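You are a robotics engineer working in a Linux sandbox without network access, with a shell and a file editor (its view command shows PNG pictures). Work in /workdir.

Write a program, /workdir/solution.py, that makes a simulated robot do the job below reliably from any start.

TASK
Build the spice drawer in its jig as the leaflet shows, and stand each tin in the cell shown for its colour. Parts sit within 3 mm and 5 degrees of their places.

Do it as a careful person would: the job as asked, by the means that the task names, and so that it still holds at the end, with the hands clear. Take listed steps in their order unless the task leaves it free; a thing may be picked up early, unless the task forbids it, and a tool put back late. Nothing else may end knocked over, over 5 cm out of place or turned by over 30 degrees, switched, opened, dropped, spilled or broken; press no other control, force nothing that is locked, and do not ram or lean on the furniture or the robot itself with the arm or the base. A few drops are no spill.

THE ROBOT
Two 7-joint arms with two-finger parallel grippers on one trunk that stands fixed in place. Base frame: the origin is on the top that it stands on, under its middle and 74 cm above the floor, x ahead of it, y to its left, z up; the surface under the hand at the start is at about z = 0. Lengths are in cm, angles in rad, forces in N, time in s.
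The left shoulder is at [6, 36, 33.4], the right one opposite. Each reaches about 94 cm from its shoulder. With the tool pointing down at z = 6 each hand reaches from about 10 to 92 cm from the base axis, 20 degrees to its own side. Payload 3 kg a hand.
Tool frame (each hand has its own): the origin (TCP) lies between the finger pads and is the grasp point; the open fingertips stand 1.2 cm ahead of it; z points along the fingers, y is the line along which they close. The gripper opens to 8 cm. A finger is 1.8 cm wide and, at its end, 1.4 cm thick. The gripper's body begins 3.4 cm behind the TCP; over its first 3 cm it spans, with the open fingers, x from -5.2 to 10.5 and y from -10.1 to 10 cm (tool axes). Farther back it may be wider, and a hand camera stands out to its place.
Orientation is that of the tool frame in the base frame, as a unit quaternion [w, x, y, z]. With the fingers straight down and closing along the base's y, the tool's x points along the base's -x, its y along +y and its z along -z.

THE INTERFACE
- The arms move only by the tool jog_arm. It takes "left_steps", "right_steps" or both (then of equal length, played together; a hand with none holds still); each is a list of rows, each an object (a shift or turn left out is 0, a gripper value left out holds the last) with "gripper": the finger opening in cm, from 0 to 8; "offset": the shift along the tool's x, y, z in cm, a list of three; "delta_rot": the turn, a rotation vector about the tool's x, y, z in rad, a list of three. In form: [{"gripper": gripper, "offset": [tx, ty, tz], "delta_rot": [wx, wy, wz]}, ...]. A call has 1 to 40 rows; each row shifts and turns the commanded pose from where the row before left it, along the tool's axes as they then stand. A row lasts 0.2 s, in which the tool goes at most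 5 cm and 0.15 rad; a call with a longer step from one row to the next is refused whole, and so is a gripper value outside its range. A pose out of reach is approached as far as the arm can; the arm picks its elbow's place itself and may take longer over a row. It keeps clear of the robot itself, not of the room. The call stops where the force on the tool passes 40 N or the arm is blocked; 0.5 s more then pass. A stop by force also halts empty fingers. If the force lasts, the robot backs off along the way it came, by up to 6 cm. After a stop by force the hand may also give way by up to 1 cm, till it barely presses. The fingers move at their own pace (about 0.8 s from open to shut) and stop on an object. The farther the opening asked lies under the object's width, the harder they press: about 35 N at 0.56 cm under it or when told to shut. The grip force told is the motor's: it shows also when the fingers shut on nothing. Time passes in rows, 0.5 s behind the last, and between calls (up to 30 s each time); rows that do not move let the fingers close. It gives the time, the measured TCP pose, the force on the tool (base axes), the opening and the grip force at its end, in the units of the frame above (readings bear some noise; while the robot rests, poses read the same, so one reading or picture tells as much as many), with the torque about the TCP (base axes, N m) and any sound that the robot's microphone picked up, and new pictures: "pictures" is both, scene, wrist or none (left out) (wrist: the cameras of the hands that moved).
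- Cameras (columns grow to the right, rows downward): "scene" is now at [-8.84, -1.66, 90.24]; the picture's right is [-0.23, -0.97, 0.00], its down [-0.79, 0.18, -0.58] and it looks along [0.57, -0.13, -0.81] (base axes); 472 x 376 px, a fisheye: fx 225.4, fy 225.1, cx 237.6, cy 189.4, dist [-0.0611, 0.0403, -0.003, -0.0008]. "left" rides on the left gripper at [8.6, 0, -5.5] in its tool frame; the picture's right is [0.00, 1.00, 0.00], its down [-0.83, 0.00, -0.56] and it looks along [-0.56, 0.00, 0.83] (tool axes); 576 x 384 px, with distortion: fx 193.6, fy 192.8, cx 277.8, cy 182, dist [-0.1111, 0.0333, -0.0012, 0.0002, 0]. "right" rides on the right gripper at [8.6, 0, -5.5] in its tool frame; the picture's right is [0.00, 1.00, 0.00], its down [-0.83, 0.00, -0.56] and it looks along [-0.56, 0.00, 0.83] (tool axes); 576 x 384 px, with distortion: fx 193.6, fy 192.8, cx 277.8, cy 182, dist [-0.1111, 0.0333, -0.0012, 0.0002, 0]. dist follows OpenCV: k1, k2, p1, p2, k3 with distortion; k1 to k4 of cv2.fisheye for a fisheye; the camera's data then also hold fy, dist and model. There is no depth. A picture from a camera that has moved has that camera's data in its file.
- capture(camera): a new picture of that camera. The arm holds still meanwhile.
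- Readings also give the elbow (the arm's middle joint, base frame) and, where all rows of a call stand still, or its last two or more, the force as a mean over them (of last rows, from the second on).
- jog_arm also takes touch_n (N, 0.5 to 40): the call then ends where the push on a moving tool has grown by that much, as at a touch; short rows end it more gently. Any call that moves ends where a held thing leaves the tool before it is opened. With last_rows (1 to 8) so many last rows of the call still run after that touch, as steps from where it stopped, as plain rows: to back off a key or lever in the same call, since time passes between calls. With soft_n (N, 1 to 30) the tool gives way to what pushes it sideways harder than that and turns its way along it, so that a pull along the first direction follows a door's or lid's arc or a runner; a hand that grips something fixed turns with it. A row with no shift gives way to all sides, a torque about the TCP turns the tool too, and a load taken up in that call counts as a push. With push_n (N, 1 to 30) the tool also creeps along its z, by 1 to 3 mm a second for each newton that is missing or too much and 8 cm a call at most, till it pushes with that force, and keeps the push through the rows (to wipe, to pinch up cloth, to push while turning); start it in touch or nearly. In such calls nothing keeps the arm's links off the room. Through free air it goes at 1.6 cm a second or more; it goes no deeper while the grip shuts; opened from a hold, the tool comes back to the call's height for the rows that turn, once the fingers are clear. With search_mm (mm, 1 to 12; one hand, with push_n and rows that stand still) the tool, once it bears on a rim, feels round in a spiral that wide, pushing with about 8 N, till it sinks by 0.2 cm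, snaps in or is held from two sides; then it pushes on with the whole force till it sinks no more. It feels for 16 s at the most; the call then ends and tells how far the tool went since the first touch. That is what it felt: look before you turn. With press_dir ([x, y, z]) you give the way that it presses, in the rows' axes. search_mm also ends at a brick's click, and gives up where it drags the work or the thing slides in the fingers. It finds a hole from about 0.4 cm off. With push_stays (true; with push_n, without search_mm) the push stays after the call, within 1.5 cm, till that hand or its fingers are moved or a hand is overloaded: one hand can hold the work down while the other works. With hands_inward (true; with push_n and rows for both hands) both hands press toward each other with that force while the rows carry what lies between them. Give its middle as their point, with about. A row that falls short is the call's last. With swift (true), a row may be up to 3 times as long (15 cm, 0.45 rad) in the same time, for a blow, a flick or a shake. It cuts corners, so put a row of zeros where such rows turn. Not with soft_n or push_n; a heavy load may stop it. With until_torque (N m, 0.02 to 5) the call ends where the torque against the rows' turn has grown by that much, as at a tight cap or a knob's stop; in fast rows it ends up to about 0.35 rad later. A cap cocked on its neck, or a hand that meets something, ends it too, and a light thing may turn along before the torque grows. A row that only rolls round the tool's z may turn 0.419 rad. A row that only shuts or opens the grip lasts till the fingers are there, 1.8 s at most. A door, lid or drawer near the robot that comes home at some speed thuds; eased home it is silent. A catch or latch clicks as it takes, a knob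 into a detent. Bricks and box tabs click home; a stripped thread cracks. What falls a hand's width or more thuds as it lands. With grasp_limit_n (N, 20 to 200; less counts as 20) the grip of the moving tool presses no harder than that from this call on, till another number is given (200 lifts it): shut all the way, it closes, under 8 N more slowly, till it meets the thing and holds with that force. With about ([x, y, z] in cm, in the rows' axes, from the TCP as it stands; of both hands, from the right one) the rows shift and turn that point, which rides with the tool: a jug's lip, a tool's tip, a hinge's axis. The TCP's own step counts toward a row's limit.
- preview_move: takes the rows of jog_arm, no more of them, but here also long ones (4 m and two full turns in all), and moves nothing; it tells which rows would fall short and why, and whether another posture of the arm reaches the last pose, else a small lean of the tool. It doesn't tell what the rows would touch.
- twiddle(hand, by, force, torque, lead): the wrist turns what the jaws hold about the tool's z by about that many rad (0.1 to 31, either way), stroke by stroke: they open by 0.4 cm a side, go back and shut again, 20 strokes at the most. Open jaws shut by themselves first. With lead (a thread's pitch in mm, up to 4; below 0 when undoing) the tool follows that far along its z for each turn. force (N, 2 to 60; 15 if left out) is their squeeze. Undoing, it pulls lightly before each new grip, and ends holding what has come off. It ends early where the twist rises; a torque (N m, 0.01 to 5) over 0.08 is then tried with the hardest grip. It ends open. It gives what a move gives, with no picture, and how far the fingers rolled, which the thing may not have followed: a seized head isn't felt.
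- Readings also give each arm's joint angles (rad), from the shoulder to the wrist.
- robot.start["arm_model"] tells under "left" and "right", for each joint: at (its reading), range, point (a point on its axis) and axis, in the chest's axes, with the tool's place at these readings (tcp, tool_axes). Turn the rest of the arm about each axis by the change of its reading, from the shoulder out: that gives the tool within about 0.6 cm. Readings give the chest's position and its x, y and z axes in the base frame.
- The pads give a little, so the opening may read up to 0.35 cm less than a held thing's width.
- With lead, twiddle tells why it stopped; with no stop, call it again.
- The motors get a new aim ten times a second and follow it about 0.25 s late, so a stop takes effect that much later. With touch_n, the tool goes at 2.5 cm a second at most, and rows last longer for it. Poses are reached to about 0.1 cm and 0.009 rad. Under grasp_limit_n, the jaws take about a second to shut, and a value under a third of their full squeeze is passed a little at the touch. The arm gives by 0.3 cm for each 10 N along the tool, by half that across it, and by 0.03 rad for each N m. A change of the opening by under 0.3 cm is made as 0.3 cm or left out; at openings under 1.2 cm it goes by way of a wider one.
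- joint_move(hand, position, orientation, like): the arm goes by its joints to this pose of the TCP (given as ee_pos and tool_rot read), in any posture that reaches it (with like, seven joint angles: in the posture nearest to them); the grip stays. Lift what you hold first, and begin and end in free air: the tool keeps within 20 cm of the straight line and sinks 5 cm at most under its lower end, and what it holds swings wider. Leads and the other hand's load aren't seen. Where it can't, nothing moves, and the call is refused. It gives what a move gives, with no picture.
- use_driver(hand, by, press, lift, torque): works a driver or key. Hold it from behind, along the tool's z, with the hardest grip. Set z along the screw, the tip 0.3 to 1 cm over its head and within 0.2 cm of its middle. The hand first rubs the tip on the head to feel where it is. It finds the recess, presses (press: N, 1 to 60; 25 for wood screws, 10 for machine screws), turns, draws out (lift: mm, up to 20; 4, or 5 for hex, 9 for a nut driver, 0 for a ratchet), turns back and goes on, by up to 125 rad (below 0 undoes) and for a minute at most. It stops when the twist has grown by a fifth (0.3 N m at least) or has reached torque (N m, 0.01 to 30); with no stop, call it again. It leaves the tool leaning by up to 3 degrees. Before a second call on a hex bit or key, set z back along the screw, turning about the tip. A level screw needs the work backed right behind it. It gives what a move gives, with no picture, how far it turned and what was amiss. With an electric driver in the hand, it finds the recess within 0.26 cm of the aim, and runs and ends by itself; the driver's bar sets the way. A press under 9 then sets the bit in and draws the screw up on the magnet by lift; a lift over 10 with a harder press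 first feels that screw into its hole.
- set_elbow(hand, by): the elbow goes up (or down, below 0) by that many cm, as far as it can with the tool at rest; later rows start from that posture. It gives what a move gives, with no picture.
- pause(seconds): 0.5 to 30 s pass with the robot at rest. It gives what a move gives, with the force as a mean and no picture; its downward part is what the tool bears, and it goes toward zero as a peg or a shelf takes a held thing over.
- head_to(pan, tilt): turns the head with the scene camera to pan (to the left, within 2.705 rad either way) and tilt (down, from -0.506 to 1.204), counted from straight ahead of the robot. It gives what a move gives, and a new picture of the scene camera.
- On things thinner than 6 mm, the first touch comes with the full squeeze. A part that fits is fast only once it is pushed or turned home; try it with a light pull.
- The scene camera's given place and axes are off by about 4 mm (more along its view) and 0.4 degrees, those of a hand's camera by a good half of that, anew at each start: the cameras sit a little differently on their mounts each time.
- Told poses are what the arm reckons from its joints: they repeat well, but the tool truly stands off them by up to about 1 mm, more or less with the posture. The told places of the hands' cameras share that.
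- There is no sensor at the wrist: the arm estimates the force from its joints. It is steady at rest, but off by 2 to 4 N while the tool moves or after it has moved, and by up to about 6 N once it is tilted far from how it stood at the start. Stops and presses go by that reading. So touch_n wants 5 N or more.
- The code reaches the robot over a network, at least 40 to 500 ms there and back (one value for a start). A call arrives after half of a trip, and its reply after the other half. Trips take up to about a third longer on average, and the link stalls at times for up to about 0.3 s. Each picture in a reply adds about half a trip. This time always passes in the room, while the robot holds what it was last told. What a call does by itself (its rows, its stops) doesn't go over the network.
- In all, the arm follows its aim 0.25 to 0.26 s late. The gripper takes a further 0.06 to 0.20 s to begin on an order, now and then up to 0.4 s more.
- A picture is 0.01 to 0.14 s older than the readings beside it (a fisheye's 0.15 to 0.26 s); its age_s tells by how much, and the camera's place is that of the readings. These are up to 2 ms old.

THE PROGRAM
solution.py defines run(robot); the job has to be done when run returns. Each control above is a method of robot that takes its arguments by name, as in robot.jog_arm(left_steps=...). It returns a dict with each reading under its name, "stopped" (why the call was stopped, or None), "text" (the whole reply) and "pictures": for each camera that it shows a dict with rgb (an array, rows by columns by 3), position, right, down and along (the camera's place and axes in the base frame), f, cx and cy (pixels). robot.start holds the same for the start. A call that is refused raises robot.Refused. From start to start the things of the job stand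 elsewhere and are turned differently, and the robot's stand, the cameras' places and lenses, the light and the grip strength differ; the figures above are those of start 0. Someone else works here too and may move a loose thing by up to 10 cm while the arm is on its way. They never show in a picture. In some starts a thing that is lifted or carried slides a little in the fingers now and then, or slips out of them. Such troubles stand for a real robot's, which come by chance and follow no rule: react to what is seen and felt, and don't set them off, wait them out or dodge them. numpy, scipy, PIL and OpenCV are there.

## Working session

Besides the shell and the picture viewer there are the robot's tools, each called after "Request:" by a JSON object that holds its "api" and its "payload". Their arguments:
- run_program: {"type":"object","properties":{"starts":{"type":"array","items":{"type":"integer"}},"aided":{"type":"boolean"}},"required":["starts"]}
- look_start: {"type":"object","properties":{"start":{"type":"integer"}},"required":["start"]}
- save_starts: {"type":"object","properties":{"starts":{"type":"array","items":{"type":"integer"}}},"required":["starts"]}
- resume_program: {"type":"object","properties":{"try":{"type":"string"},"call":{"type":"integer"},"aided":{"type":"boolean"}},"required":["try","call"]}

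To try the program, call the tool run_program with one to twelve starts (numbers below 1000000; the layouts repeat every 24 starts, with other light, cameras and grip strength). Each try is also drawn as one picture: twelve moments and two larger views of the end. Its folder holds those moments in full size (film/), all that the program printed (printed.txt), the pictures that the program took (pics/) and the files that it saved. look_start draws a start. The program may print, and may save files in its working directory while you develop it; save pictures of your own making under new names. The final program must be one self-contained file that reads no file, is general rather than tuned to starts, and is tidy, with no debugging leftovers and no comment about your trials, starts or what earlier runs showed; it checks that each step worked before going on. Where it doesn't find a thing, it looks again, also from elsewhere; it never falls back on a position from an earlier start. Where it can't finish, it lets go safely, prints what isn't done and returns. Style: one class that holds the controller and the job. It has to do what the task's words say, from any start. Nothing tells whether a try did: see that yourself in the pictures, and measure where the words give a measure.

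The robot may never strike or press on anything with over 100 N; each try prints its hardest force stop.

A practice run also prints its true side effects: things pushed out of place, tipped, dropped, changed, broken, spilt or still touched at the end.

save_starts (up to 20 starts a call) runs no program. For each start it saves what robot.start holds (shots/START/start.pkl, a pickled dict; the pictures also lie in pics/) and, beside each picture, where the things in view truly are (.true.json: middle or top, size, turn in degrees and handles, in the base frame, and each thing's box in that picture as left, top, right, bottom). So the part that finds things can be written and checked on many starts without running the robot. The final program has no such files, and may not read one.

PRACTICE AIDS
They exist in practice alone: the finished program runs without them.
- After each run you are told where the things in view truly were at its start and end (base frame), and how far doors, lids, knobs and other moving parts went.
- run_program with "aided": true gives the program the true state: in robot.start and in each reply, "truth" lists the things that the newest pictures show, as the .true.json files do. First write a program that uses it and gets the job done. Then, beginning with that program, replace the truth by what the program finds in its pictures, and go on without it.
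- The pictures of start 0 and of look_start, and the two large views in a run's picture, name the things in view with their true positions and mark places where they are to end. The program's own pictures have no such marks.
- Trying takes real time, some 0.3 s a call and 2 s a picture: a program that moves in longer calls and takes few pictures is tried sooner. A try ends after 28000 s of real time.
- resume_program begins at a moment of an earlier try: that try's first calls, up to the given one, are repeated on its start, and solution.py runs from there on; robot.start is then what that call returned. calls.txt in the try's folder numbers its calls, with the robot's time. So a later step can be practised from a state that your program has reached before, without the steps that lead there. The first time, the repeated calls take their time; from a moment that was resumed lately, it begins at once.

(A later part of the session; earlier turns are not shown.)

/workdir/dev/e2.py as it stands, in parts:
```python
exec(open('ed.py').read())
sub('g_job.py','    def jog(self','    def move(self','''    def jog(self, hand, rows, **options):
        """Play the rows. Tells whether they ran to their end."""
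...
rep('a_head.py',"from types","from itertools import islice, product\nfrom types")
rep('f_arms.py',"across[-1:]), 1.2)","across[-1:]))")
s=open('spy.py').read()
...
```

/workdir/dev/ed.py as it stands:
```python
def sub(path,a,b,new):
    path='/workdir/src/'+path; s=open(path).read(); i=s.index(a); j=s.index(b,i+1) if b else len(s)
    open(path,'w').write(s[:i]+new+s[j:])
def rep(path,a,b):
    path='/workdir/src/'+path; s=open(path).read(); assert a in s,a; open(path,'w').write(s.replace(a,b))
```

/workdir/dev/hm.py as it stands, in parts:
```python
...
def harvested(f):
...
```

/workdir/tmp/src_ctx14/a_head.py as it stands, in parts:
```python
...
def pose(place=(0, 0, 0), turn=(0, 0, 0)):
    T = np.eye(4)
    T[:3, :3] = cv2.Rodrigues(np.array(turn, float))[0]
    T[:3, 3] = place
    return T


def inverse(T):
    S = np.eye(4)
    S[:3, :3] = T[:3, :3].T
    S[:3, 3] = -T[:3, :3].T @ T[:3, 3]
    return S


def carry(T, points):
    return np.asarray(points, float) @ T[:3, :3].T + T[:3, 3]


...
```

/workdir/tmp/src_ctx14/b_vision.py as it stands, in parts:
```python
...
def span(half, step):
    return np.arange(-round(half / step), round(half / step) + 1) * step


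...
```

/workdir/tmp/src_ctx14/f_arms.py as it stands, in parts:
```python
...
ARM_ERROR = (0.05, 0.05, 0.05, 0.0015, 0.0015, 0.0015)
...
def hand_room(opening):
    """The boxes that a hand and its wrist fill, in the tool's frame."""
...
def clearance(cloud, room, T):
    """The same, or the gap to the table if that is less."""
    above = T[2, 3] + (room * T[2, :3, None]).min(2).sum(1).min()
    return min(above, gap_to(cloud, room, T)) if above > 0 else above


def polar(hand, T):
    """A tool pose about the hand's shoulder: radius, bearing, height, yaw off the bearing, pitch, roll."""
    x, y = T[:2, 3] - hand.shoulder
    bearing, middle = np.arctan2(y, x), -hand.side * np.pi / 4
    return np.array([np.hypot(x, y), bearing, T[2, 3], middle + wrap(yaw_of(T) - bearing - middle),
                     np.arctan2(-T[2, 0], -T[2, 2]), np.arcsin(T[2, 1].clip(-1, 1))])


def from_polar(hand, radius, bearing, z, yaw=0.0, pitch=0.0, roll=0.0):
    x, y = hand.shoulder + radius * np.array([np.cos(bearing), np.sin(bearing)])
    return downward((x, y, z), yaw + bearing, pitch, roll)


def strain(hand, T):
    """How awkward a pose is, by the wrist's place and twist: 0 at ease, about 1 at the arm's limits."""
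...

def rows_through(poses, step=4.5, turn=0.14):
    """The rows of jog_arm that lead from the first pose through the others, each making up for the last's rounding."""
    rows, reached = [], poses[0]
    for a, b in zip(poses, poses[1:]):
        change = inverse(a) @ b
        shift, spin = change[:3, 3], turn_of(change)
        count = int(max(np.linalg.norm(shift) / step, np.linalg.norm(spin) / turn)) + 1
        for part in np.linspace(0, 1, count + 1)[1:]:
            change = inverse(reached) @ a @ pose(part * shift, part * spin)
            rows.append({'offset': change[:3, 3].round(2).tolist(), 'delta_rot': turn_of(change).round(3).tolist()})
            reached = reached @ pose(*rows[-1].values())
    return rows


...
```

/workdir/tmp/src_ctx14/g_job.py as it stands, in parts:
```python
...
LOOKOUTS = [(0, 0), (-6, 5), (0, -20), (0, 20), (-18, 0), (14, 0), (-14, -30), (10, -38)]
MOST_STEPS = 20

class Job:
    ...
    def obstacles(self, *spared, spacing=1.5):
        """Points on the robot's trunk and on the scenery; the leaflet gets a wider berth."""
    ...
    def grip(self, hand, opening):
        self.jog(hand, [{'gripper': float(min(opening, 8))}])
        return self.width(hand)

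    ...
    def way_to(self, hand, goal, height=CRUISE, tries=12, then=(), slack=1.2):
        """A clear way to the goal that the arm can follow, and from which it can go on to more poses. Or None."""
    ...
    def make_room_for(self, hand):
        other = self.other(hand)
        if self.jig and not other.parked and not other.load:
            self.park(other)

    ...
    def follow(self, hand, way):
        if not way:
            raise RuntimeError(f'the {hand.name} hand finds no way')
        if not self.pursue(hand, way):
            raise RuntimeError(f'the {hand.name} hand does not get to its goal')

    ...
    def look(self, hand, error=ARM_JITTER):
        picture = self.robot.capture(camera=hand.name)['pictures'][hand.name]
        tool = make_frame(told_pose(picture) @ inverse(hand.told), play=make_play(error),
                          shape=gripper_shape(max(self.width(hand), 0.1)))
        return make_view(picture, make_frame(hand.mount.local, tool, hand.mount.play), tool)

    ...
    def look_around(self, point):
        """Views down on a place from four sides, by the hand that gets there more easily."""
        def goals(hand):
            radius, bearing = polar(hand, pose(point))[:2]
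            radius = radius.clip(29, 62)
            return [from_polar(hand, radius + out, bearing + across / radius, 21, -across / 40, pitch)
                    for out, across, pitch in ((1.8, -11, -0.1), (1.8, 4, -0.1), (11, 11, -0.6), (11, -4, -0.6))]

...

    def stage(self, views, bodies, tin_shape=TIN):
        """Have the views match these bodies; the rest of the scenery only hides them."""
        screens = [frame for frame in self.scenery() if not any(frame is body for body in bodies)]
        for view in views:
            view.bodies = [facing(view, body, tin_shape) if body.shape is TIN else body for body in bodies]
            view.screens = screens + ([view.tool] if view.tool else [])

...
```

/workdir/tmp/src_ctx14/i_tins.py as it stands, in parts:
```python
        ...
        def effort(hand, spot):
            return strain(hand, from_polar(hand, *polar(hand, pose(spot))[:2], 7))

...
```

View /workdir/tmp/m.png

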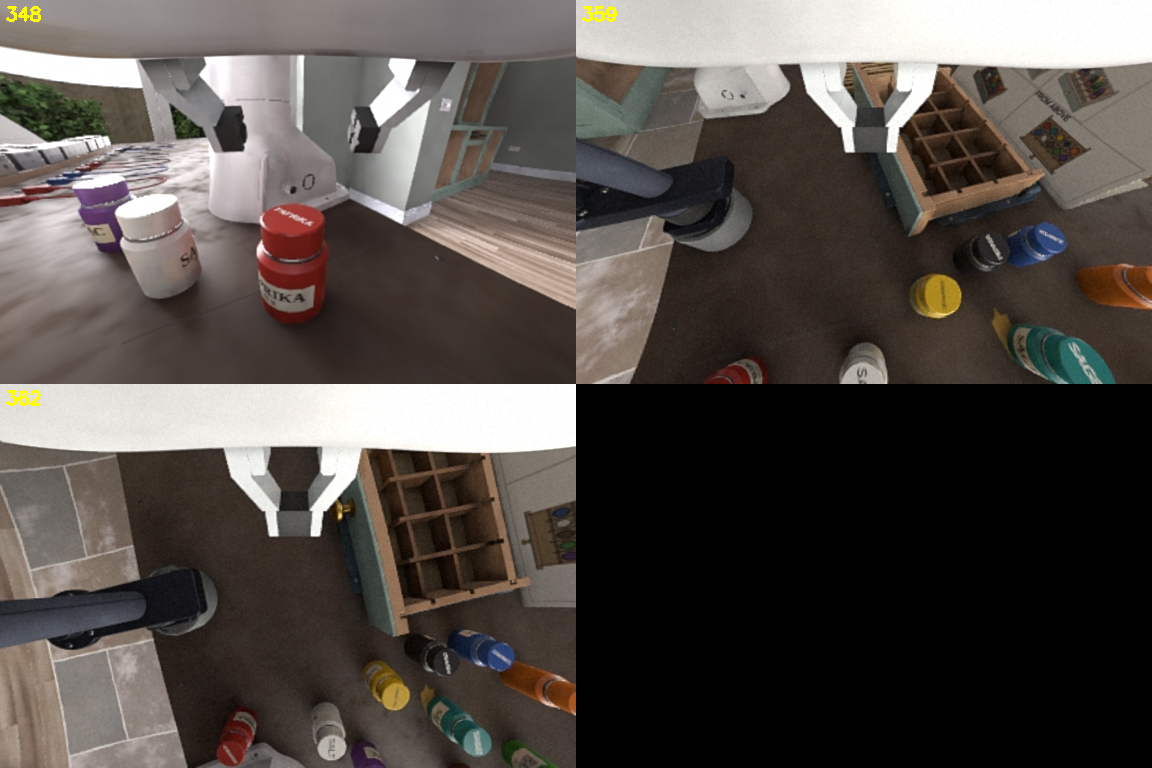

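```bash
cd /workdir && cat dev/ft.py dev/ed.py; sed -n 1,140p src/b_vision.py; cat src/f_grips.py
```

```text
import sys,glob,json,os,pickle,time; sys.path.insert(0,'/workdir/dev')
exec(compile(''.join(open(_f).read() for _f in sorted(glob.glob('/workdir/src/[a-z]_*.py'))),'/workdir/solution.py','exec'))
from mont import mont
np.set_printoptions(precision=3,suppress=True,linewidth=170)
def load(f):
    f=f.replace('.png','').replace('.json','')
    p=json.load(open(f+'.json')); p['rgb']=cv2.imread(f+'.png')[...,::-1].copy()
    return p
def start(i): return pickle.load(open(f'/workdir/shots/{i}/start.pkl','rb'))
def told_mount(d,h):
    T=pose(d[h+'_ee_pos']); T[:3,:3]=Rotation.from_matrix(np.array(d['arm_model'][h]['tool_axes']).T).as_matrix()
    return inverse(T)@told_pose(d['pictures'][h])
def handview(f,M,mp,w,sig=(.05,.05,.05,.0015,.0015,.0015)):
    p=load(f); tool=make_frame(told_pose(p)@inverse(M),play=make_play(sig),shape=gripper_shape(w))
    v=make_view(p,make_frame(M,tool,mp),tool); v.name=f
    return v
def sceneview(f):
    p=load(f) if isinstance(f,str) else f
    return make_view(p,make_frame(told_pose(p),play=make_play((.4,.4,.5,.005,.005,.005))))
def overlay(v,s=2,reach=3,rot=True):
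    im=cv2.resize(np.clip(v.rgb,0,255).astype(np.uint8)[...,::-1],None,fx=s,fy=s,interpolation=cv2.INTER_CUBIC)
    for b,(P,A,L) in zip(v.bodies,visible_edges(v) if v.bodies else []):
        if not len(P): continue
        T=world(b); px,n=edge_normals(v,carry(T,P),A@T[:3,:3].T); o,t=snap(v,px,n,reach)
        for a,nn,oo,tt in zip(px,n,o,t):
            c=(0,255,0) if abs(oo)<1.2 and tt>.15 else (0,0,255) if tt>.15 else (255,0,0)
            f=lambda q:tuple(int(round(x*16)) for x in (q+.5)*s-.5)
            cv2.circle(im,f(a),18,c,-1,cv2.LINE_AA,4)
            if tt>.15: cv2.line(im,f(a),f(a+nn*oo),(0,255,255),1,cv2.LINE_AA,4)
    return im[::-1,::-1].copy() if rot and not v.fisheye else im
def edge_table(views,shape,reach=4,minn=8):
    D={}
    for v in views:
        for b,(P,A,L) in zip(v.bodies,visible_edges(v)):
            if b.shape is not shape or not len(P): continue
            T=world(b); W=carry(T,P); px,n=edge_normals(v,W,A@T[:3,:3].T); o,t=snap(v,px,n,reach)
            rate=((project(v,W+0.001*np.eye(3)[:,None])-px)*n).sum(-1).T/0.001@T[:3,:3]
            for k in range(len(P)):
                if t[k]>.2: D.setdefault(L[k],[]).append(np.r_[rate[k],o[k],t[k]])
    for l,r in sorted(D.items()):
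        r=np.array(r)
        if len(r)<minn: continue
        x=np.zeros(3)
        for _ in range(8):
            w=r[:,4]/(1+((r[:,3]-r[:,:3]@x)/.7)**2); H=r[:,:3].T@(r[:,:3]*w[:,None])+np.eye(3)*60; x=np.linalg.solve(H,r[:,:3].T@(w*r[:,3]))
        P=shape.points[shape.lines==l]
        print('xyz'[shape.axes[shape.lines==l][0].argmax()],np.round(P.mean(0),2),len(r),'shift',np.round(x,2),'sd',np.round(np.sqrt(np.diag(np.linalg.inv(H))),2),'mad %.2f'%np.median(np.abs(r[:,3]-r[:,:3]@x)))
JY={6:-3,13:-3,14:-3,15:-3,16:-3,17:-3,19:-3,5:2,9:2,0:17,3:17,11:17,7:27}
def JJ(i):
    i%=24
    return (25. if i in (8,17) else 30.),float(JY.get(i,7))
RECS={int(f.split('start')[1].split('/')[0]):f for f in sorted(glob.glob('/workdir/runs/01[12]_start*/rec.pkl'))}
def rec(i):
    r=pickle.load(open(RECS[i],'rb')); mp={h:make_play((.17,.17,.17,.003,.003,.003)) for h in ('left','right')}; V=[]
    for tag,h,p,w,ql,qr in r['pics']:
        if h=='scene': v=sceneview(p)
        else:
            M=told_mount(r['start'],h); tool=make_frame(told_pose(p)@inverse(M),play=make_play((.05,.05,.05,.0015,.0015,.0015)),shape=gripper_shape(max(w,.1)))
            v=make_view(p,make_frame(M,tool,mp[h]),tool)
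        v.tag=tag; v.hand=h; v.q={'left':ql,'right':qr}; V.append(v)
    return r,V,mp
def bgr(v): 
    im=v.rgb.astype(np.uint8)[...,::-1]
    return im if v.fisheye else im[::-1,::-1]
def calib(i):
    r,V,mp=rec(i); jig=make_frame(pose((*JJ(i),0)),play=make_play((1,1,0,0,0,.01)),shape=DRAWER); face=make_frame(np.eye(4),jig,shape=FACE); fx=make_frame(np.eye(4),jig,shape=FIXTURES)
    for v in V: v.bodies=[jig,face]; v.screens+=[fx]
    W=[v for v in V if not v.fisheye]
    fit(W,[jig.play,*mp.values()]+[v.tool.play for v in W],(6,4,3,2))
    fit(V[:1],[V[0].camera.play],(4,3,2))
    return r,V,mp,jig
def plane(v,o,u,w,nu,nv):
    g=np.asarray(o,float)+np.arange(nu)[None,:,None]*np.asarray(u,float)+np.arange(nv)[:,None,None]*np.asarray(w,float)
    return sample(v.rgb,project(v,g)).astype(np.uint8)[...,::-1].copy()
class Yes:
    class Refused(Exception): pass
    def preview_move(s, **k): return {'text': 'fine'}
def state(name):
    job = Job.__new__(Job); vars(job).update(pickle.load(open(f'/workdir/tmp/st_{name}.pkl', 'rb'))); job.robot = Yes()
    for t in job.tins:
        t.shape = TIN
        if t.frame: t.frame.shape = TIN
    return job
def sub(path,a,b,new):
    path='/workdir/src/'+path; s=open(path).read(); i=s.index(a); j=s.index(b,i+1) if b else len(s)
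    open(path,'w').write(s[:i]+new+s[j:])
def rep(path,a,b):
    path='/workdir/src/'+path; s=open(path).read(); assert a in s,a; open(path,'w').write(s.replace(a,b))

# ---------------------------------------------------------------- shapes, and frames that carry them

def within(points, boxes):
    p = points[..., None, :]
    return ((p > boxes[:, :, 0]) & (p < boxes[:, :, 1])).all(-1).any(-1)


def merged_blocks(full, planes):
    """A few boxes that cover the full cells of a grid."""
    left, blocks = full.copy(), []
    while left.any():
        low = np.argwhere(left)[0]
        high = low + 1
        for a in range(3):
            while high[a] < full.shape[a] and full[tuple(map(slice, low, high + np.eye(3, dtype=int)[a]))].all():
                high[a] += 1
        left[tuple(map(slice, low, high))] = False
        blocks.append([(planes[a][low[a]], planes[a][high[a]]) for a in range(3)])
    return np.array(blocks)


def make_shape(solids, cuts=(), vague=(), spacing=0.2):
    """Boxes (x0, x1, y0, y1, z0, z1) less some cuts: the solid blocks, and points along the edges.

    Tiny edges, and those inside the vague boxes, are only roughly known and are left out."""
    solids, cuts, vague = (np.sort(np.array(b, float).reshape(-1, 3, 2)) for b in (solids, cuts, vague))
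    planes = [np.unique(np.r_[solids, cuts][:, a].round(3)) for a in range(3)]
    centres = np.stack(np.meshgrid(*[(p[1:] + p[:-1]) / 2 for p in planes], indexing='ij'), -1)
    full = within(centres, solids) & ~within(centres, cuts)
    points, axes, lines = [], [], []
    for a in range(3):
        b, c = (a + 1) % 3, (a + 2) % 3
        cells = np.pad(full, 1).transpose(a, b, c)[1:-1]
        corner = cells[:, 1:, 1:] ^ cells[:, :-1, 1:] ^ cells[:, 1:, :-1] ^ cells[:, :-1, :-1]
        for j, k in zip(*np.nonzero(corner.any(0))):
            for low, high in planes[a][np.flatnonzero(np.diff(np.r_[0, corner[:, j, k], 0]))].reshape(-1, 2):
                p = np.empty((max(3, int((high - low) / spacing) - 1), 3))
                p[:, a] = np.linspace(low, high, len(p) + 2)[1:-1]
                p[:, b], p[:, c] = planes[b][j], planes[c][k]
                p = p[~within(p, vague) & (high - low > 0.2)]
                points.append(p)
                axes.append(np.tile(np.eye(3)[a], (len(p), 1)))
                lines.append(np.full(len(p), len(lines)))
    points, axes, lines = map(np.concatenate, (points, axes, lines))
    return Record(blocks=merged_blocks(full, planes), points=points, axes=axes, lines=lines)


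def crosswise(shape):
    """The shape without the edges that run along its x."""
    keep = np.abs(shape.axes[:, 0]) < 0.9
    return Record(blocks=shape.blocks, points=shape.points[keep], axes=shape.axes[keep], lines=shape.lines[keep])


def make_play(sigma=0.0):
    """How far a frame stands off its supposed pose (shift, turn), and how far it may."""
    return Record(off=np.zeros(6), sigma=np.zeros(6) + sigma)


def make_frame(local, parent=None, play=None, shape=None):
    return Record(local=local, parent=parent, play=play or make_play(), shape=shape)


def relative(frame):
    return frame.local @ pose(frame.play.off[:3], frame.play.off[3:])


def world(frame):
    return world(frame.parent) @ relative(frame) if frame.parent else relative(frame)


def rebase(frame, sigma=None):
    """Take the frame's present pose as its supposed one."""
    frame.local, frame.play.off = relative(frame), np.zeros(6)
    if sigma is not None:
        frame.play.sigma = np.zeros(6) + sigma


def chain(frame):
    return [frame] + chain(frame.parent) if frame else []


def meets(body, eye, points):
    """On the way from the eye (0) to each point (1) and on: where the body is met."""
    back = inverse(world(body))
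    eye = carry(back, eye)
    rates, first = 1 / ((carry(back, points) - eye).T.copy() + 1e-9), np.full(len(points), np.inf)
    for low, high in (body.shape.blocks + [0.01, -0.01] - eye[:, None]).transpose(0, 2, 1)[..., None]:
        a, b = low * rates, high * rates
        enter, leave = np.minimum(a, b).max(0), np.maximum(a, b).min(0)
        first = np.where((enter < leave) & (leave > 0) & (enter < first), enter, first)
    return first


# ---------------------------------------------------------------- pictures

def told_pose(picture):
    T = pose(picture['position'])
    T[:3, :3] = Rotation.from_matrix(np.c_[picture['right'], picture['down'], picture['along']]).as_matrix()
    return T


def make_view(picture, camera, tool=None):
    """A picture with its camera's frame, the bodies to match in it, and the screens that only stand in the way."""
    return Record(rgb=picture['rgb'].astype(np.float32), camera=camera, tool=tool, bodies=[],
                  screens=[tool] if tool else [], fisheye=picture.get('model') == 'fisheye',
                  focal=np.array([picture['f'], picture.get('fy', picture['f'])]),
                  centre=np.array([picture['cx'], picture['cy']]), dist=np.array(picture['dist'], float))


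def eye_of(view):
    return world(view.camera)[:3, 3]


def project(view, points):
    x, y, z = np.moveaxis(carry(inverse(world(view.camera)), points), -1, 0)
    if view.fisheye:
        r = np.hypot(x, y) + 1e-9
        angle = np.minimum(np.arctan2(r, z), 1.5)
        gain = angle * np.polyval(np.r_[view.dist[::-1], 1], angle ** 2) / r
        return np.stack([x * gain, y * gain], -1) * view.focal + view.centre
    k1, k2, p1, p2, k3 = view.dist
    z = np.maximum(z, 0.2 * np.hypot(x, y) + 1e-6)
    x, y = x / z, y / z
    r2 = x * x + y * y
    gain = 1 + r2 * (k1 + r2 * (k2 + r2 * k3))
    return np.stack([x * gain + 2 * p1 * x * y + p2 * (r2 + 2 * x * x),
                     y * gain + 2 * p2 * x * y + p1 * (r2 + 2 * y * y)], -1) * view.focal + view.centre


def sample(image, pixels):
    """The image's values at an array of pixel places."""
    flat = pixels.reshape(-1, 2).astype(np.float32)
    grid = np.pad(flat, ((0, 1024 - len(flat) % 1024), (0, 0))).reshape(-1, 1024, 2)
    values = cv2.remap(image, grid, None, cv2.INTER_LINEAR, borderMode=cv2.BORDER_REPLICATE)
    return values.reshape(-1, image.shape[2])[:len(flat)].reshape(*pixels.shape[:-1], image.shape[2])


def in_picture(view, pixels):
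    inside = ((pixels > 4) & (pixels < np.array(view.rgb.shape[1::-1]) - 5)).all(-1)


# ---------------------------------------------------------------- ways to hold things

def cap_hold(lean):
    """A way to take a tin by its cap, to stand it up, with the fingers leaning so far off its axis: the tool's pose on
    the tin, its pose over a spot as it sets the tin down, and the width between the fingers."""
    local = downward((0, 0, 5.4 + 1.2 * np.cos(lean) + 0.9 * np.sin(abs(lean))), 0, lean)
    return Record(local=local, rest=local, width=2 * CAP_RADIUS, stands=True, passes=False)


def body_hold(local, pitch, width, passes=False, short=0.6):
    """The same for a way to take a lying tin with the fingertips, that far short of its axis: to pass it to the other
    hand if that has room at its cap, else to lay it down elsewhere."""
    back = pose((0, 0, -short))
    return Record(local=local @ back, rest=downward((0, 0, TIN_RADIUS), 0, pitch) @ back, width=width, stands=False,
                  passes=passes)


def side_hold(side, pitch, z, passes=False):
    return body_hold(downward((0, 0, z), 0, pitch + side * np.pi / 2), pitch, 2 * TIN_RADIUS, passes)


CAP_HOLDS = [cap_hold(lean) for lean in (0, -0.3, 0.3, -0.55, 0.55, -0.8, 0.8, -1.05, -1.25)]
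PASS_HOLDS = [side_hold(1, *hold, True) for hold in ((0, 2.8), (0, 1.5), (0.3, 3), (0.3, 1.5), (-0.3, 1.5))]
LAY_HOLDS = [side_hold(side, pitch, z) for pitch, z, side in product((0, -0.35, 0.3, -0.7), (3, 1.5), (-1, 1))]
LAY_HOLDS += [body_hold(pose((0, 0, TIN_TOP / 2), (side * np.pi / 2, 0, 0)), 0, TIN_TOP, short=short)
              for short, side in product((0.6, 1.4, 2.1), (1, -1))]


def raised(T, by):
    """A tool pose moved up as steeply as it can be without moving along the line on which the fingers close."""
    up = np.eye(3)[2] - T[2, 1] * T[:3, 1]
    return shifted(T, by * up / np.linalg.norm(up))


def grips_about(hand, axis, local, cloud, opening, gap, most):
    """The poses, turned about an axis, in which the hand has room and no more than that strain; the easiest first."""
    cloud, room = cloud[np.linalg.norm(cloud - axis[:3, 3], axis=1) < 36], hand_room(opening)
    grips = [axis @ pose(turn=(0, 0, turn)) @ local for turn in np.arange(36) * np.pi / 18]
    grips = [T for T in grips if abs(T[2, 1]) < 0.3 and T[2, 2] < -0.3 and strain(hand, T) < most]
    grips.sort(key=lambda T: strain(hand, T) + abs(T[2, 1]) + T[2, 2])
    return (T for T in grips if all(clearance(cloud, room, raised(T, up)) > gap for up in (0, 2, 5, 10)))


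def end_hold(board):
    """The pose on a board of the hand that takes it by its end, to turn it upright."""
    return downward((board.half - 1.4, 0, board.height / 2), np.pi, np.pi / 2)


def end_opening(board):
    return board.thick + 2 + board.half / 5


def board_holds(board):
    """Ways to take a board from each of its four sides: the tool's pose on it before and after the closing fingers
    have twisted it straight, its width, their opening, and how much can go wrong."""
    for side in range(4):
        width, extent = (board.height, board.thick) if side % 2 else (board.thick, board.height)
        depths = (extent + 0.6, extent - 0.08, max(extent - 0.6, 0.35)) if side % 2 else (1.8, 1.3, 0.8)
        for twist, pitch, (rank, depth), slack in product(span(0.45 if side % 2 else 0.9, 0.15), (0, 0.2, -0.3, -0.6),
                                                          enumerate(depths), (1.4, 0.7)):
            if side % 2 and depth - abs(twist) * width / 2 < 0.3:
                continue
            pinched = min(depth, extent)
            seat = middle_of(board) @ pose(turn=(side * np.pi / 2, 0, 0)) @ pose((0, 0, (extent - pinched) / 2))
            tool = downward((0, 0, pinched / 2 - depth + 1.2 * np.cos(pitch) + 0.9 * np.sin(abs(pitch))), 0, pitch)
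            yield Record(before=seat @ pose(turn=(twist, 0, 0)) @ tool, after=seat @ tool, width=width, from_top=not side,
                         opening=width / np.cos(twist) + (2 * depth - pinched) * np.tan(abs(twist)) + slack,
                         risk=(side > 0) + abs(twist) + 2 * twist ** 2 + abs(pitch) + 0.3 * rank + 0.6 / slack)


def board_grips(hand, board, T, cloud, most=1.15):
    """The grips in which the hand has room for a board that lies as T, the surest first. The fingertips may just
    touch down. A grip that isn't from the board's top leaves room for the other hand at its end."""
    options = []
    for twin, hold in product(board.twins, board_holds(board)):
        grip = T @ twin @ hold.before
        if grip[2, 2] < -0.6 and abs(grip[2, 1]) < 0.6:
            for along in span(board.half - 1.8, 1.2):
                moved = shifted(grip, along * (T @ twin)[:3, 0])
                options.append((hold.risk + abs(along) / 8, strain(hand, moved), moved, hold, along))
    cloud, own = cloud[np.linalg.norm(cloud - T[:3, 3], axis=1) < 45], carry(T, surface(board.shape.blocks, 0.7))
    other_hand = carry(end_hold(board), np.r_[surface(np.array([[(-10.5, 10.5), (-10.5, 10.5), (-20, -3.4)]]), 2),
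                                              surface(hand_room(end_opening(board))[3:], 1)])
    for _, strained, grip, hold, along in sorted(options, key=lambda option: option[0] + option[1]):
        room, after = hand_room(hold.opening), shifted(hold.after, (along, 0, 0))
        if (strained < most and all(clearance(cloud, room, raised(grip, up)) > 0.1 for up in (0.2, 1.5, 4, 9))
                and clearance(cloud, room[:3], grip) > 0.25 and gap_to(own, room, grip) > 0.05
                and all(gap_to(cloud, hand_room(hold.width + 0.3), shifted(grip, by * T[:3, 0])) for by in (-0.7, 0.7))
                and (hold.from_top or gap_to(other_hand, room, after) > 0.7)):
            yield Record(pose=grip, held=inverse(after), width=hold.width, opening=hold.opening)


def tin_strokes(T, cloud):
    """The strokes by which fingers on top of a tin that lies as T can draw it aside, each with the pose that the tin
    gets; the most freeing first. Along its axis it slides with the fingers, across it rolls half as far."""
    def clashes(S):
        x, y, z = carry(inverse(S), cloud).T
        return np.sum((np.hypot(x, y) < np.where(z < 4.8, TIN_RADIUS, CAP_RADIUS) - 0.3) & (z > 0.2) & (z < TIN_TOP - 0.2))

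    axis, top = T[:3, 2] * (1, 1, 0), carry(T, (0, 0, 2.4)) + (0, 0, TIN_RADIUS - 0.2)
    walls, found = cKDTree(cloud[cloud[:, 2] > T[2, 3]]), []
    for along, across in product((-5, -2.5, 0, 2.5, 5), (-2.5, 0, 2.5)):
        slide, roll = along * axis, across * np.cross((0, 0, 1), axis)
        way = [shifted(T, (slide + roll) * part) for part in (0.3, 0.6, 1)]
        if (along or across) and max(map(clashes, way)) <= clashes(T) and way[-1][0, 3] > 2:
            by = slide + 2 * roll
            found.append(Record(tip=top - 0.1 * by, by=by, shunned=cloud[:0], on_top=True, result=way[-1]))
    return sorted(found, key=lambda stroke: -walls.query(carry(stroke.result, TIN_SURFACE))[0].mean())


def board_strokes(hand, board, T, cloud, home):
    """The strokes by which shut fingers can move a board that lies as T to where the hand takes it with ease, and not
    much farther from a point; the shortest first. Last come those that push a leaning board's foot under it."""
    def clashes(by):
        return within(carry(inverse(shifted(T, by + (0, 0, 0.25))), cloud), board.shape.blocks + (0.15, -0.15))

    def pushes(way, length, asides):
        rear = own[own @ way < (own @ way).min() + 0.3].mean(0)
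        for aside, behind, down in product(asides, (2, 1.3), (0.7, 0.35, 0.1) if flat else (0.7, 0.2, -0.3)):
            tip = rear - behind * way + np.cross((0, 0, aside), way) - (0, 0, down)
            yield Record(tip=tip, by=(length + behind - 1) * way, shunned=own, on_top=False)

    own, old, flat = carry(T, surface(board.shape.blocks, 0.7)), clashes(np.zeros(3)), abs(T[2, 1]) > 0.96
    for length, quarter in product((1.2, 2.2, 3.5, 6.5, 10.5), (1, 3, 0, 2)):
        way, across = pose(turn=(0, 0, heading_of(T) + quarter * np.pi / 2))[:3, 0], quarter % 2
        new = max(np.sum(clashes(length * part * way) & ~old) for part in np.linspace(0.2, 1, 5))
        if (new <= 3 + (not across) * old.sum()
                and np.linalg.norm(T[:3, 3] + length * way - home) < np.linalg.norm(T[:3, 3] - home) + 5
                and any(board_grips(hand, board, shifted(T, 0.85 * length * way), cloud, 0.5))):
            yield from pushes(way, length, (0, 2, -2) if across else [0])
            if flat:
                top = (T @ middle_of(board))[:3, 3] + (0, 0, board.thick / 2)
                yield Record(tip=top, by=length * way, shunned=own[:0], on_top=True)
    if not flat and abs(T[2, 1]) > 0.2:
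        yield from pushes(np.sign(T[2, 2]) * T[:3, 2] * (1, 1, 0) / np.linalg.norm(T[:2, 2]), 1.5, (0, 2.5, -2.5, 5, -5))


def pokes(hands, stroke, cloud):
    """The hands and poses in which shut fingers have room to begin a stroke, and to carry it through."""
    for pitch, hand in product((0, -0.35, 0.35, -0.7), hands):
        local = downward((0, 0, 1.2 * np.cos(pitch) + 0.9 * np.sin(abs(pitch))), 0, pitch)
        for first in islice(grips_about(hand, pose(stroke.tip), local, np.r_[cloud, stroke.shunned], 0, 0.15, 0.9), 12):
            if all(clearance(cloud, hand_room(0), shifted(first, stroke.by * part)) > 0.15 for part in (0.3, 0.6, 1)):
                yield hand, first
```

```bash
cd /workdir && export OMP_NUM_THREADS=1 OPENBLAS_NUM_THREADS=1 && python - <<'E'
exec(open('dev/ed.py').read())
rep('f_arms.py','''def rows_through(''','''def viewpoints(hand, point, side, cloud):
    """Free poses in which a hand's camera looks down on a point from about that side, each with its cost; the best first."""
    (out, across, pitch), (radius, bearing) = side, polar(hand, pose(point))[:2]
    radius, room, options = radius.clip(29, 62), hand_room(0), []
    for farther, aside, up, tip in product((-9, -4, 0, 6), span(24, 6), (0, 7), (0, -0.3, -0.6)):
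        T = from_polar(hand, radius + out + farther, bearing + (across + aside) / radius, 21 + up, -across / 40, pitch + tip)
        x, y, z = carry(inverse(T @ hand.told), point)
        askew = max(np.hypot(x / z / 0.75, (y / z - 0.25) / 0.4) - 1, 0)
        options.append((np.linalg.norm((farther, aside, up, 15 * tip)) / 15 + 2 * strain(hand, T) ** 2 + 3 * askew, T))
    return ((cost, T) for cost, T in sorted(options, key=lambda option: option[0]) if clearance(cloud, room, T) > 1.5)


def rows_through(''')
rep('g_job.py','MOST_STEPS = 20','SIDES = [(1.8, -11, -0.1), (1.8, 4, -0.1), (11, 11, -0.6), (11, -4, -0.6)]\nMOST_STEPS = 20')
sub('g_job.py','        def goals(hand):','    def stage(','''        def effort(hand):
            costs = [next(viewpoints(hand, point, side, cloud), [9])[0] for side in SIDES]
            return sum(costs) + 0.3 * hand.parked + abs(polar(hand, pose(point))[0] - 45) / 20

        cloud, views = self.obstacles(), []
        hand = min(self.hands, key=effort)
        self.make_room_for(hand)
        self.grip(hand, 0)
        for side in SIDES:
            options = (self.way_to(hand, goal, 21, 2) for _, goal in islice(viewpoints(hand, point, side, cloud), 0, 30, 5))
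            if way := next(filter(None, options), None):
                self.follow(hand, way)
                views.append(self.look(hand, ARM_ERROR))
        return views

''')
E
cat > /tmp/t1.py <<'E'
import sys; sys.argv=['x','zzz']
exec(open('/workdir/dev/hm.py').read().split("if __name__")[0])
job,views,thing,point,T=harvested('/workdir/tmp/h/058_start116_362.pkl')
cloud=job.obstacles()
t0=time.time()
for p in [(9.5,-17),(4,-22),(0,-11),(-2,-20),(12,0),(4,14),(2,24),(16,-28),(18,-40),(5,-50),(37,30),(41,7),(52,-20),(68,-40),(45,-58),(25,50),(50,52)]:
    p=np.r_[p,0.]; out=[]
    for hand in job.hands:
        o=[next(viewpoints(hand,p,s,cloud)) for s in SIDES]
        out.append((sum(c for c,_ in o)+abs(polar(hand,pose(p))[0]-45)/20,hand,o))
    e,hand,o=min(out,key=lambda x:x[0])
    print(p[:2],hand.name,'%.1f/%.1f'%(out[0][0],out[1][0]),*['%.2f s%.1f eye%s p%.1f'%(c,strain(hand,T),((T@hand.told)[:3,3]-p).round().astype(int),polar(hand,T)[4]) for c,T in o],sep=' | ')
print(time.time()-t0)
E
python /tmp/t1.py
```

```text
[  9.5 -17. ] | right | 6.2/4.6 | 0.66 s0.0 eye[10  1 31] p-0.7 | 0.77 s0.0 eye[ 2  4 31] p-0.7 | 1.12 s0.2 eye[ 3 10 31] p-0.9 | 0.72 s0.0 eye[17 17 31] p-1.2
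[  4. -22.] | right | 10.7/6.9 | 0.94 s0.0 eye[11  3 31] p-0.7 | 1.47 s0.0 eye[ 8  4 31] p-0.7 | 1.80 s0.0 eye[11 15 38] p-0.9 | 1.14 s0.0 eye[14 13 38] p-0.9
[  0. -11.] | right | 8.2/5.9 | 0.62 s0.1 eye[15 -6 29] p-0.4 | 1.36 s0.1 eye[12  2 31] p-0.7 | 1.82 s0.2 eye[12  4 31] p-0.9 | 1.12 s0.0 eye[15  1 37] p-0.6
[ -2. -20.] | right | 24.8/12.1 | 1.25 s0.2 eye[16  6 38] p-0.7 | 1.96 s0.3 eye[12  2 31] p-0.7 | 5.88 s1.3 eye[ 7 23 38] p-0.9 | 1.65 s0.3 eye[17 13 38] p-0.9
[12.  0.] | left | 3.1/3.2 | 1.02 s0.1 eye[-2  8 36] p-0.4 | 0.35 s0.2 eye[ 2 11 27] p-0.1 | 0.34 s0.2 eye[13  1 30] p-0.6 | 1.01 s0.1 eye[ 7  4 30] p-0.6
[ 4. 14.] | left | 5.7/7.8 | 1.69 s0.3 eye[ 4  3 31] p-0.7 | 0.80 s0.2 eye[ 9 -5 31] p-0.7 | 0.73 s0.1 eye[19 -9 31] p-0.9 | 1.29 s0.2 eye[ 7 -5 37] p-0.6
[ 2. 24.] | left | 8.5/23.2 | 2.28 s0.5 eye[ 6 -7 38] p-0.7 | 1.54 s0.0 eye[12 -5 38] p-0.7 | 1.22 s0.2 eye[ 19 -18  31] p-1.2 | 1.82 s0.1 eye[ 16 -19  31] p-1.2
[ 16. -28.] | right | 7.8/4.6 | 0.85 s0.0 eye[ 8 -3 31] p-0.7 | 0.85 s0.0 eye[ 3  6 31] p-0.7 | 0.66 s0.0 eye[ 9 25 31] p-1.2 | 0.63 s0.0 eye[26 14 31] p-1.2
[ 18. -40.] | right | 8.7/4.6 | 0.85 s0.0 eye[ 2 -9 31] p-0.7 | 0.85 s0.0 eye[ 7  1 31] p-0.7 | 0.66 s0.0 eye[26  6 31] p-1.2 | 0.65 s0.0 eye[ 26 -14  31] p-1.2
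[  5. -50.] | right | 15.0/4.8 | 1.14 s0.0 eye[ -1 -10  38] p-0.7 | 0.81 s0.0 eye[  3 -10  38] p-0.7 | 0.60 s0.0 eye[ 13 -26  31] p-1.2 | 0.72 s0.0 eye[  1 -28  31] p-1.2
[37. 30.] | left | 1.8/4.8 | 0.30 s0.0 eye[ -8 -10  29] p-0.4 | 0.30 s0.0 eye[-3  5 29] p-0.4 | 0.27 s0.0 eye[ 3 13 30] p-0.6 | 0.27 s0.0 eye[ 2 -5 30] p-0.6
[41.  7.] | left | 1.1/2.3 | 0.27 s0.0 eye[-16  -1  27] p-0.1 | 0.27 s0.0 eye[-6 10 27] p-0.1 | 0.27 s0.0 eye[ 9  9 30] p-0.6 | 0.27 s0.0 eye[-1 -5 30] p-0.6
[ 52. -20.] | right | 4.4/1.5 | 0.27 s0.0 eye[ -7 -14  27] p-0.1 | 0.27 s0.0 eye[-11   0  27] p-0.1 | 0.27 s0.0 eye[-3 13 30] p-0.6 | 0.48 s0.0 eye[  5 -10  30] p-0.6
[ 68. -40.] | right | 12.1/4.3 | 0.27 s0.0 eye[-12 -11  27] p-0.1 | 0.27 s0.0 eye[-10   5  27] p-0.1 | 1.43 s0.6 eye[-2 12 30] p-0.6 | 1.48 s0.7 eye[-3 -4 30] p-0.6
[ 45. -58.] | right | 14.8/1.1 | 0.27 s0.0 eye[-15  -4  27] p-0.1 | 0.27 s0.0 eye[-7  8 27] p-0.1 | 0.27 s0.0 eye[ 8 10 30] p-0.6 | 0.27 s0.0 eye[ 0 -5 30] p-0.6
[25. 50.] | left | 2.6/9.8 | 0.40 s0.0 eye[  2 -10  29] p-0.4 | 0.40 s0.0 eye[-4  1 29] p-0.4 | 0.40 s0.0 eye[-1 16 31] p-0.9 | 0.33 s0.0 eye[15  5 31] p-0.9
[50. 52.] | left | 1.2/12.6 | 0.27 s0.0 eye[ -7 -14  27] p-0.1 | 0.27 s0.0 eye[-11   0  27] p-0.1 | 0.27 s0.0 eye[-3 13 30] p-0.6 | 0.27 s0.0 eye[ 4 -3 30] p-0.6
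2.449553966522217
```

```bash
cd /workdir && grep -n -A3 "^def span" src/*.py; sed -n 140,300p src/b_vision.py
```

```text
src/b_vision.py:221:def span(half, step):
src/b_vision.py-222-    return np.arange(-round(half / step), round(half / step) + 1) * step
src/b_vision.py-223-
src/b_vision.py-224-
    inside = ((pixels > 4) & (pixels < np.array(view.rgb.shape[1::-1]) - 5)).all(-1)
    if view.fisheye:
        inside &= np.linalg.norm((pixels - view.centre) / view.focal, axis=-1) < 0.98
    return inside


def sees(view, points):
    seen, eye = in_picture(view, project(view, points)), eye_of(view)
    for body in view.bodies + view.screens:
        seen[seen] = meets(body, eye, points[seen]) >= 1
    return seen


def edge_normals(view, points, axes):
    """Where edge points lie in the picture, and the direction across the edge there."""
    pixels = project(view, points)
    along = project(view, points + 0.01 * axes) - pixels
    along /= np.linalg.norm(along, axis=-1, keepdims=True) + 1e-12
    return pixels, along[..., ::-1] * [1, -1]


def visible_edges(view, gap=2.5, pitch=5):
    """For each body the edge points in sight that no like edge runs close to: points, directions, line numbers."""
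    found = []
    for body in view.bodies:
        T = world(body)
        points, axes = carry(T, body.shape.points), body.shape.axes @ T[:3, :3].T
        rays = points - eye_of(view)
        broadside = np.abs((rays * axes).sum(1)) < 0.96 * np.linalg.norm(rays, axis=1)
        index = np.flatnonzero(sees(view, points) & broadside)
        found.append((index, *edge_normals(view, points[index], axes[index])))
    pixels, normals = (np.concatenate([f[i] for f in found]) for i in (1, 2))
    i, j = cKDTree(pixels).query_pairs(gap + 2.5, output_type='ndarray').T
    apart = np.abs(((pixels[j] - pixels[i]) * normals[i]).sum(1))
    close = (apart > 0.7) & (apart < gap) & (np.abs((normals[i] * normals[j]).sum(1)) > 0.9)
    alone = ~np.isin(np.arange(len(pixels)), np.r_[i[close], j[close]])
    edges = []
    for body, (index, pixels, _) in zip(view.bodies, found):
        keep, alone = alone[:len(index)], alone[len(index):]
        cells = np.c_[body.shape.lines[index], pixels // pitch][keep]
        index = index[keep][np.unique(cells, axis=0, return_index=True)[1]]
        edges.append((body.shape.points[index], body.shape.axes[index], body.shape.lines[index]))
    return edges


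def snap(view, pixels, normals, reach):
    """The offset along each normal to the likeliest colour step, and how far to trust it (0 to 1)."""
    steps = np.arange(-reach - 3, reach + 3.01, 0.5)
    normals = normals[:, None, None]
    across = pixels[:, None, None] + normals * steps[:, None, None]
    strip = sample(view.rgb, across + normals[..., ::-1] * [1, -1] * np.array([[-1.5], [0], [1.5]])).mean(2)
    slope = 2 * np.linalg.norm(gaussian_filter1d(strip, 1.6, axis=1, order=1, mode='nearest'), axis=-1)
    clear = slope / (0.025 * strip.mean((1, 2)) + 1.5)[:, None]
    peak = (slope >= np.roll(slope, 1, 1)) & (slope >= np.roll(slope, -1, 1)) & (np.abs(steps) <= reach)
    best = (peak * np.sqrt(clear) * np.exp(-(steps / reach) ** 2)).argmax(1).clip(1, len(steps) - 2)
    row = np.arange(len(pixels))
    before, top, after = (slope[row, best + k] for k in (-1, 0, 1))
    offset = steps[best] + 0.25 * ((after - before) / np.maximum(2 * top - before - after, 1e-6)).clip(-1, 1)
    return offset, peak[row, best] * ((clear[row, best] - 0.6) / 2).clip(0, 1)


def slopes_of(view, blur):
    """The picture's colour gradients, in units of what just shows as an edge."""
    image = cv2.GaussianBlur(view.rgb, (0, 0), blur)
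    unit = (0.025 * cv2.GaussianBlur(image.mean(-1), (0, 0), 3) + 1.5)[..., None] * 8 / max(blur, 1)
    return [cv2.Sobel(image, cv2.CV_32F, a, 1 - a) / unit for a in (1, 0)]


def support(view, points, axes, slopes):
    """For each edge point whether the picture shows an edge there that runs its way (1) or across it (-1)."""
    pixels, normals = edge_normals(view, points, axes)
    du, dv = (sample(s, pixels) for s in slopes)
    across = np.linalg.norm(du * normals[..., :1] + dv * normals[..., 1:], axis=-1)
    along = np.linalg.norm(du * normals[..., 1:] - dv * normals[..., :1], axis=-1)
    return in_picture(view, pixels) * (across - along) / (np.hypot(across, along) + 1)


def grid(*ranges):
    return np.stack(np.meshgrid(*ranges, indexing='ij'), -1).reshape(-1, len(ranges)).astype(float)


def span(half, step):
    return np.arange(-round(half / step), round(half / step) + 1) * step


def search(views, body, offsets, blur=1.3, handle=None, sigma=1000.0):
    """Move the body, by its own frame or one that carries it, by that one of the offsets (shift, turn) at which its
    edges show best. Offsets beyond sigma need clear evidence."""
    handle = handle or body
    T, turns = world(handle), Rotation.from_rotvec(offsets[:, 3:]).as_matrix().transpose(0, 2, 1)
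    inner, total = inverse(T) @ world(body), -0.4 * np.log1p(((offsets / sigma) ** 2).sum(1))
    for view in views:
        points, axes, lines = next(e for b, e in zip(view.bodies, visible_edges(view, 1, 7)) if b is body)
        points, axes, slopes = carry(inner, points), axes @ inner[:3, :3].T, slopes_of(view, blur)
        for part in np.array_split(np.arange(len(offsets)), 1 + len(offsets) * len(points) // 300000):
            total[part] += support(view, carry(T, points @ turns[part] + offsets[part, None, :3]),
                                   axes @ turns[part] @ T[:3, :3].T, slopes) @ np.bincount(lines)[lines] ** -0.5
    best = offsets[total.argmax()]
    rebase(handle)
    handle.local = handle.local @ pose(best[:3], best[3:])
    return total.max()


def fit(views, plays, reaches=(4, 3, 2)):
    """Adjust the plays till the bodies' edges lie on those in the views. Leaves each body's share of found edges."""
    plays = list({id(play): play for play in plays}.values())
    slots = {id(play): slice(6 * k, 6 * k + 6) for k, play in enumerate(plays)}
    prior = np.concatenate([np.maximum(play.sigma, 1e-6) for play in plays]) ** -2.0
    for reach in reaches:
        matches = []
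        for view in views:
            for body, (points, axes, lines) in zip(view.bodies, visible_edges(view)):
                body.hits = []
                if len(points):
                    T = world(body)
                    pixels, normals = edge_normals(view, carry(T, points), axes @ T[:3, :3].T)
                    offset, trust = snap(view, pixels, normals, reach)
                    crowd = 1 + np.bincount(lines)[lines] / 6
                    matches.append((view, body, points, pixels + normals * offset[:, None], normals, trust, crowd))
        for last in (False, False, True):
            H, g = np.diag(prior), -prior * np.concatenate([play.off for play in plays])
            for view, body, points, goals, normals, trust, crowd in matches:
                points = carry(world(body), points)
                pixels = project(view, points)
                miss = ((goals - pixels) * normals).sum(1)
                rate = ((project(view, points + 0.001 * np.eye(3)[:, None]) - pixels) * normals).sum(-1).T / 0.001
                J = np.zeros((len(points), len(prior)))
                for sign, frames in ((1, chain(body)), (-1, chain(view.camera))):
                    for frame in (f for f in frames if id(f.play) in slots):
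                        T = world(frame)
                        J[:, slots[id(frame.play)]] += sign * np.c_[
                            rate @ T[:3, :3] @ pose(turn=-frame.play.off[3:])[:3, :3],
                            np.cross(points - T[:3, 3], rate) @ T[:3, :3]]
                weight = 2 * trust / crowd / (1 + (miss / (0.35 * reach)) ** 2)
                H += J.T @ (J * weight[:, None])
                g += J.T @ (weight * miss)
                if last:
                    body.hits.extend((np.abs(miss) < 1.2) & (trust > 0.15))
            step = np.linalg.solve(H, g)
            for play in plays:
                play.off += step[slots[id(play)]]
    spread = np.sqrt(np.diag(np.linalg.inv(H)))
    for play in plays:
        play.error = spread[slots[id(play)]]


def found_share(*bodies):
    hits = [hit for body in bodies for hit in body.hits]
    return sum(hits) / max(len(hits), 15)


def edge_merit(views):
    """How well the edges of the views' bodies show, from 0 to 1."""
    shown = []
    for view in views:
        for body, (points, axes, _) in zip(view.bodies, visible_edges(view, 1, 3)):
            if len(points):
                T = world(body)
                offset, trust = snap(view, *edge_normals(view, carry(T, points), axes @ T[:3, :3].T), 3)
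                shown.extend(np.sqrt(trust) * np.exp(-offset ** 2))
    return sum(shown) / (len(shown) + 8 * len(views))
```

```bash
cd /workdir && export OMP_NUM_THREADS=1 OPENBLAS_NUM_THREADS=1 && sed -i 's|(y / z - 0.25) / 0.4|(y / z + 0.25) / 0.4|' src/f_arms.py && python /tmp/t1.py
```

```text
[  9.5 -17. ] | right | 6.2/3.5 | 0.30 s0.0 eye[11  2 29] p-0.4 | 0.52 s0.1 eye[ 2  5 29] p-0.4 | 1.00 s0.0 eye[ 1  8 30] p-0.6 | 0.40 s0.0 eye[15 12 30] p-0.6
[  4. -22.] | right | 10.7/6.0 | 0.57 s0.0 eye[13  5 29] p-0.4 | 1.27 s0.0 eye[ 8  6 29] p-0.4 | 1.67 s0.1 eye[11 17 30] p-0.6 | 0.93 s0.0 eye[15 15 30] p-0.6
[  0. -11.] | right | 8.0/5.4 | 0.44 s0.1 eye[16 -4 27] p-0.1 | 1.27 s0.1 eye[12 -1 29] p-0.4 | 1.71 s0.0 eye[11  2 30] p-0.6 | 0.99 s0.3 eye[16  5 30] p-0.6
[ -2. -20.] | right | 23.8/10.5 | 0.99 s0.1 eye[18  7 36] p-0.4 | 1.75 s0.1 eye[13  7 31] p-0.7 | 5.02 s1.3 eye[ 7 23 38] p-0.9 | 1.34 s0.0 eye[16 10 30] p-0.6
[12.  0.] | left | 2.5/2.8 | 1.02 s0.1 eye[-2  8 36] p-0.4 | 0.00 s0.0 eye[ 3  7 27] p-0.1 | 0.14 s0.3 eye[15 -2 30] p-0.6 | 0.94 s0.2 eye[ 8 -1 30] p-0.6
[ 4. 14.] | left | 4.9/7.8 | 1.56 s0.3 eye[ 5 -9 36] p-0.4 | 0.65 s0.4 eye[ 9  0 27] p-0.1 | 0.40 s0.0 eye[20 -9 30] p-0.6 | 1.16 s0.2 eye[ 7 -5 37] p-0.6
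[ 2. 24.] | left | 7.5/22.4 | 2.22 s0.5 eye[ 6 -7 31] p-0.7 | 1.12 s0.2 eye[ 11 -15  31] p-0.7 | 0.89 s0.3 eye[ 12 -14  30] p-0.6 | 1.69 s0.0 eye[ 15 -18  37] p-0.6
[ 16. -28.] | right | 8.9/3.0 | 0.40 s0.0 eye[11 -3 29] p-0.4 | 0.40 s0.0 eye[ 4  8 29] p-0.4 | 0.27 s0.0 eye[ 5 21 30] p-0.6 | 0.27 s0.0 eye[18  8 30] p-0.6
[ 18. -40.] | right | 14.4/3.0 | 0.40 s0.0 eye[  3 -11  29] p-0.4 | 0.40 s0.0 eye[ 9  1 29] p-0.4 | 0.27 s0.0 eye[20  7 30] p-0.6 | 0.27 s0.0 eye[ 17 -11  30] p-0.6
[  5. -50.] | right | 23.9/3.5 | 0.85 s0.0 eye[ -1 -11  29] p-0.4 | 0.30 s0.0 eye[  3 -11  29] p-0.4 | 0.27 s0.0 eye[ 12 -16  30] p-0.6 | 0.48 s0.0 eye[  1 -18  30] p-0.6
[37. 30.] | left | 0.7/8.8 | 0.00 s0.0 eye[-10  -9  27] p-0.1 | 0.00 s0.0 eye[-6  5 27] p-0.1 | 0.00 s0.0 eye[ 7 13 30] p-0.6 | 0.00 s0.0 eye[ 5 -6 30] p-0.6
[41.  7.] | left | 0.3/1.8 | 0.00 s0.0 eye[-13  -4  27] p-0.1 | 0.00 s0.0 eye[-2  8 27] p-0.1 | 0.27 s0.0 eye[ 9  9 30] p-0.6 | 0.00 s0.0 eye[ 2 -8 30] p-0.6
[ 52. -20.] | right | 8.1/0.9 | 0.00 s0.0 eye[ -3 -13  27] p-0.1 | 0.00 s0.0 eye[-7  2 27] p-0.1 | 0.27 s0.0 eye[-3 13 30] p-0.6 | 0.47 s0.2 eye[ 9 -9 30] p-0.6
[ 68. -40.] | right | 24.1/3.9 | 0.00 s0.0 eye[ -8 -12  27] p-0.1 | 0.00 s0.0 eye[-6  5 27] p-0.1 | 1.55 s0.6 eye[-2  6 30] p-0.6 | 1.48 s0.7 eye[-3 -4 30] p-0.6
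[ 45. -58.] | right | 26.9/0.0 | 0.00 s0.0 eye[-12  -6  27] p-0.1 | 0.00 s0.0 eye[-3  7 27] p-0.1 | 0.00 s0.0 eye[11  9 30] p-0.6 | 0.00 s0.0 eye[ 3 -8 30] p-0.6
[25. 50.] | left | 1.2/18.5 | 0.06 s0.2 eye[  4 -10  27] p-0.1 | 0.04 s0.1 eye[-3  2 27] p-0.1 | 0.00 s0.0 eye[-1 17 30] p-0.6 | 0.00 s0.0 eye[13  3 30] p-0.6
[50. 52.] | left | 0.1/24.3 | 0.00 s0.0 eye[ -3 -13  27] p-0.1 | 0.00 s0.0 eye[-8  2 27] p-0.1 | 0.00 s0.0 eye[ 0 15 30] p-0.6 | 0.00 s0.0 eye[ 8 -2 30] p-0.6
2.5204551219940186
```

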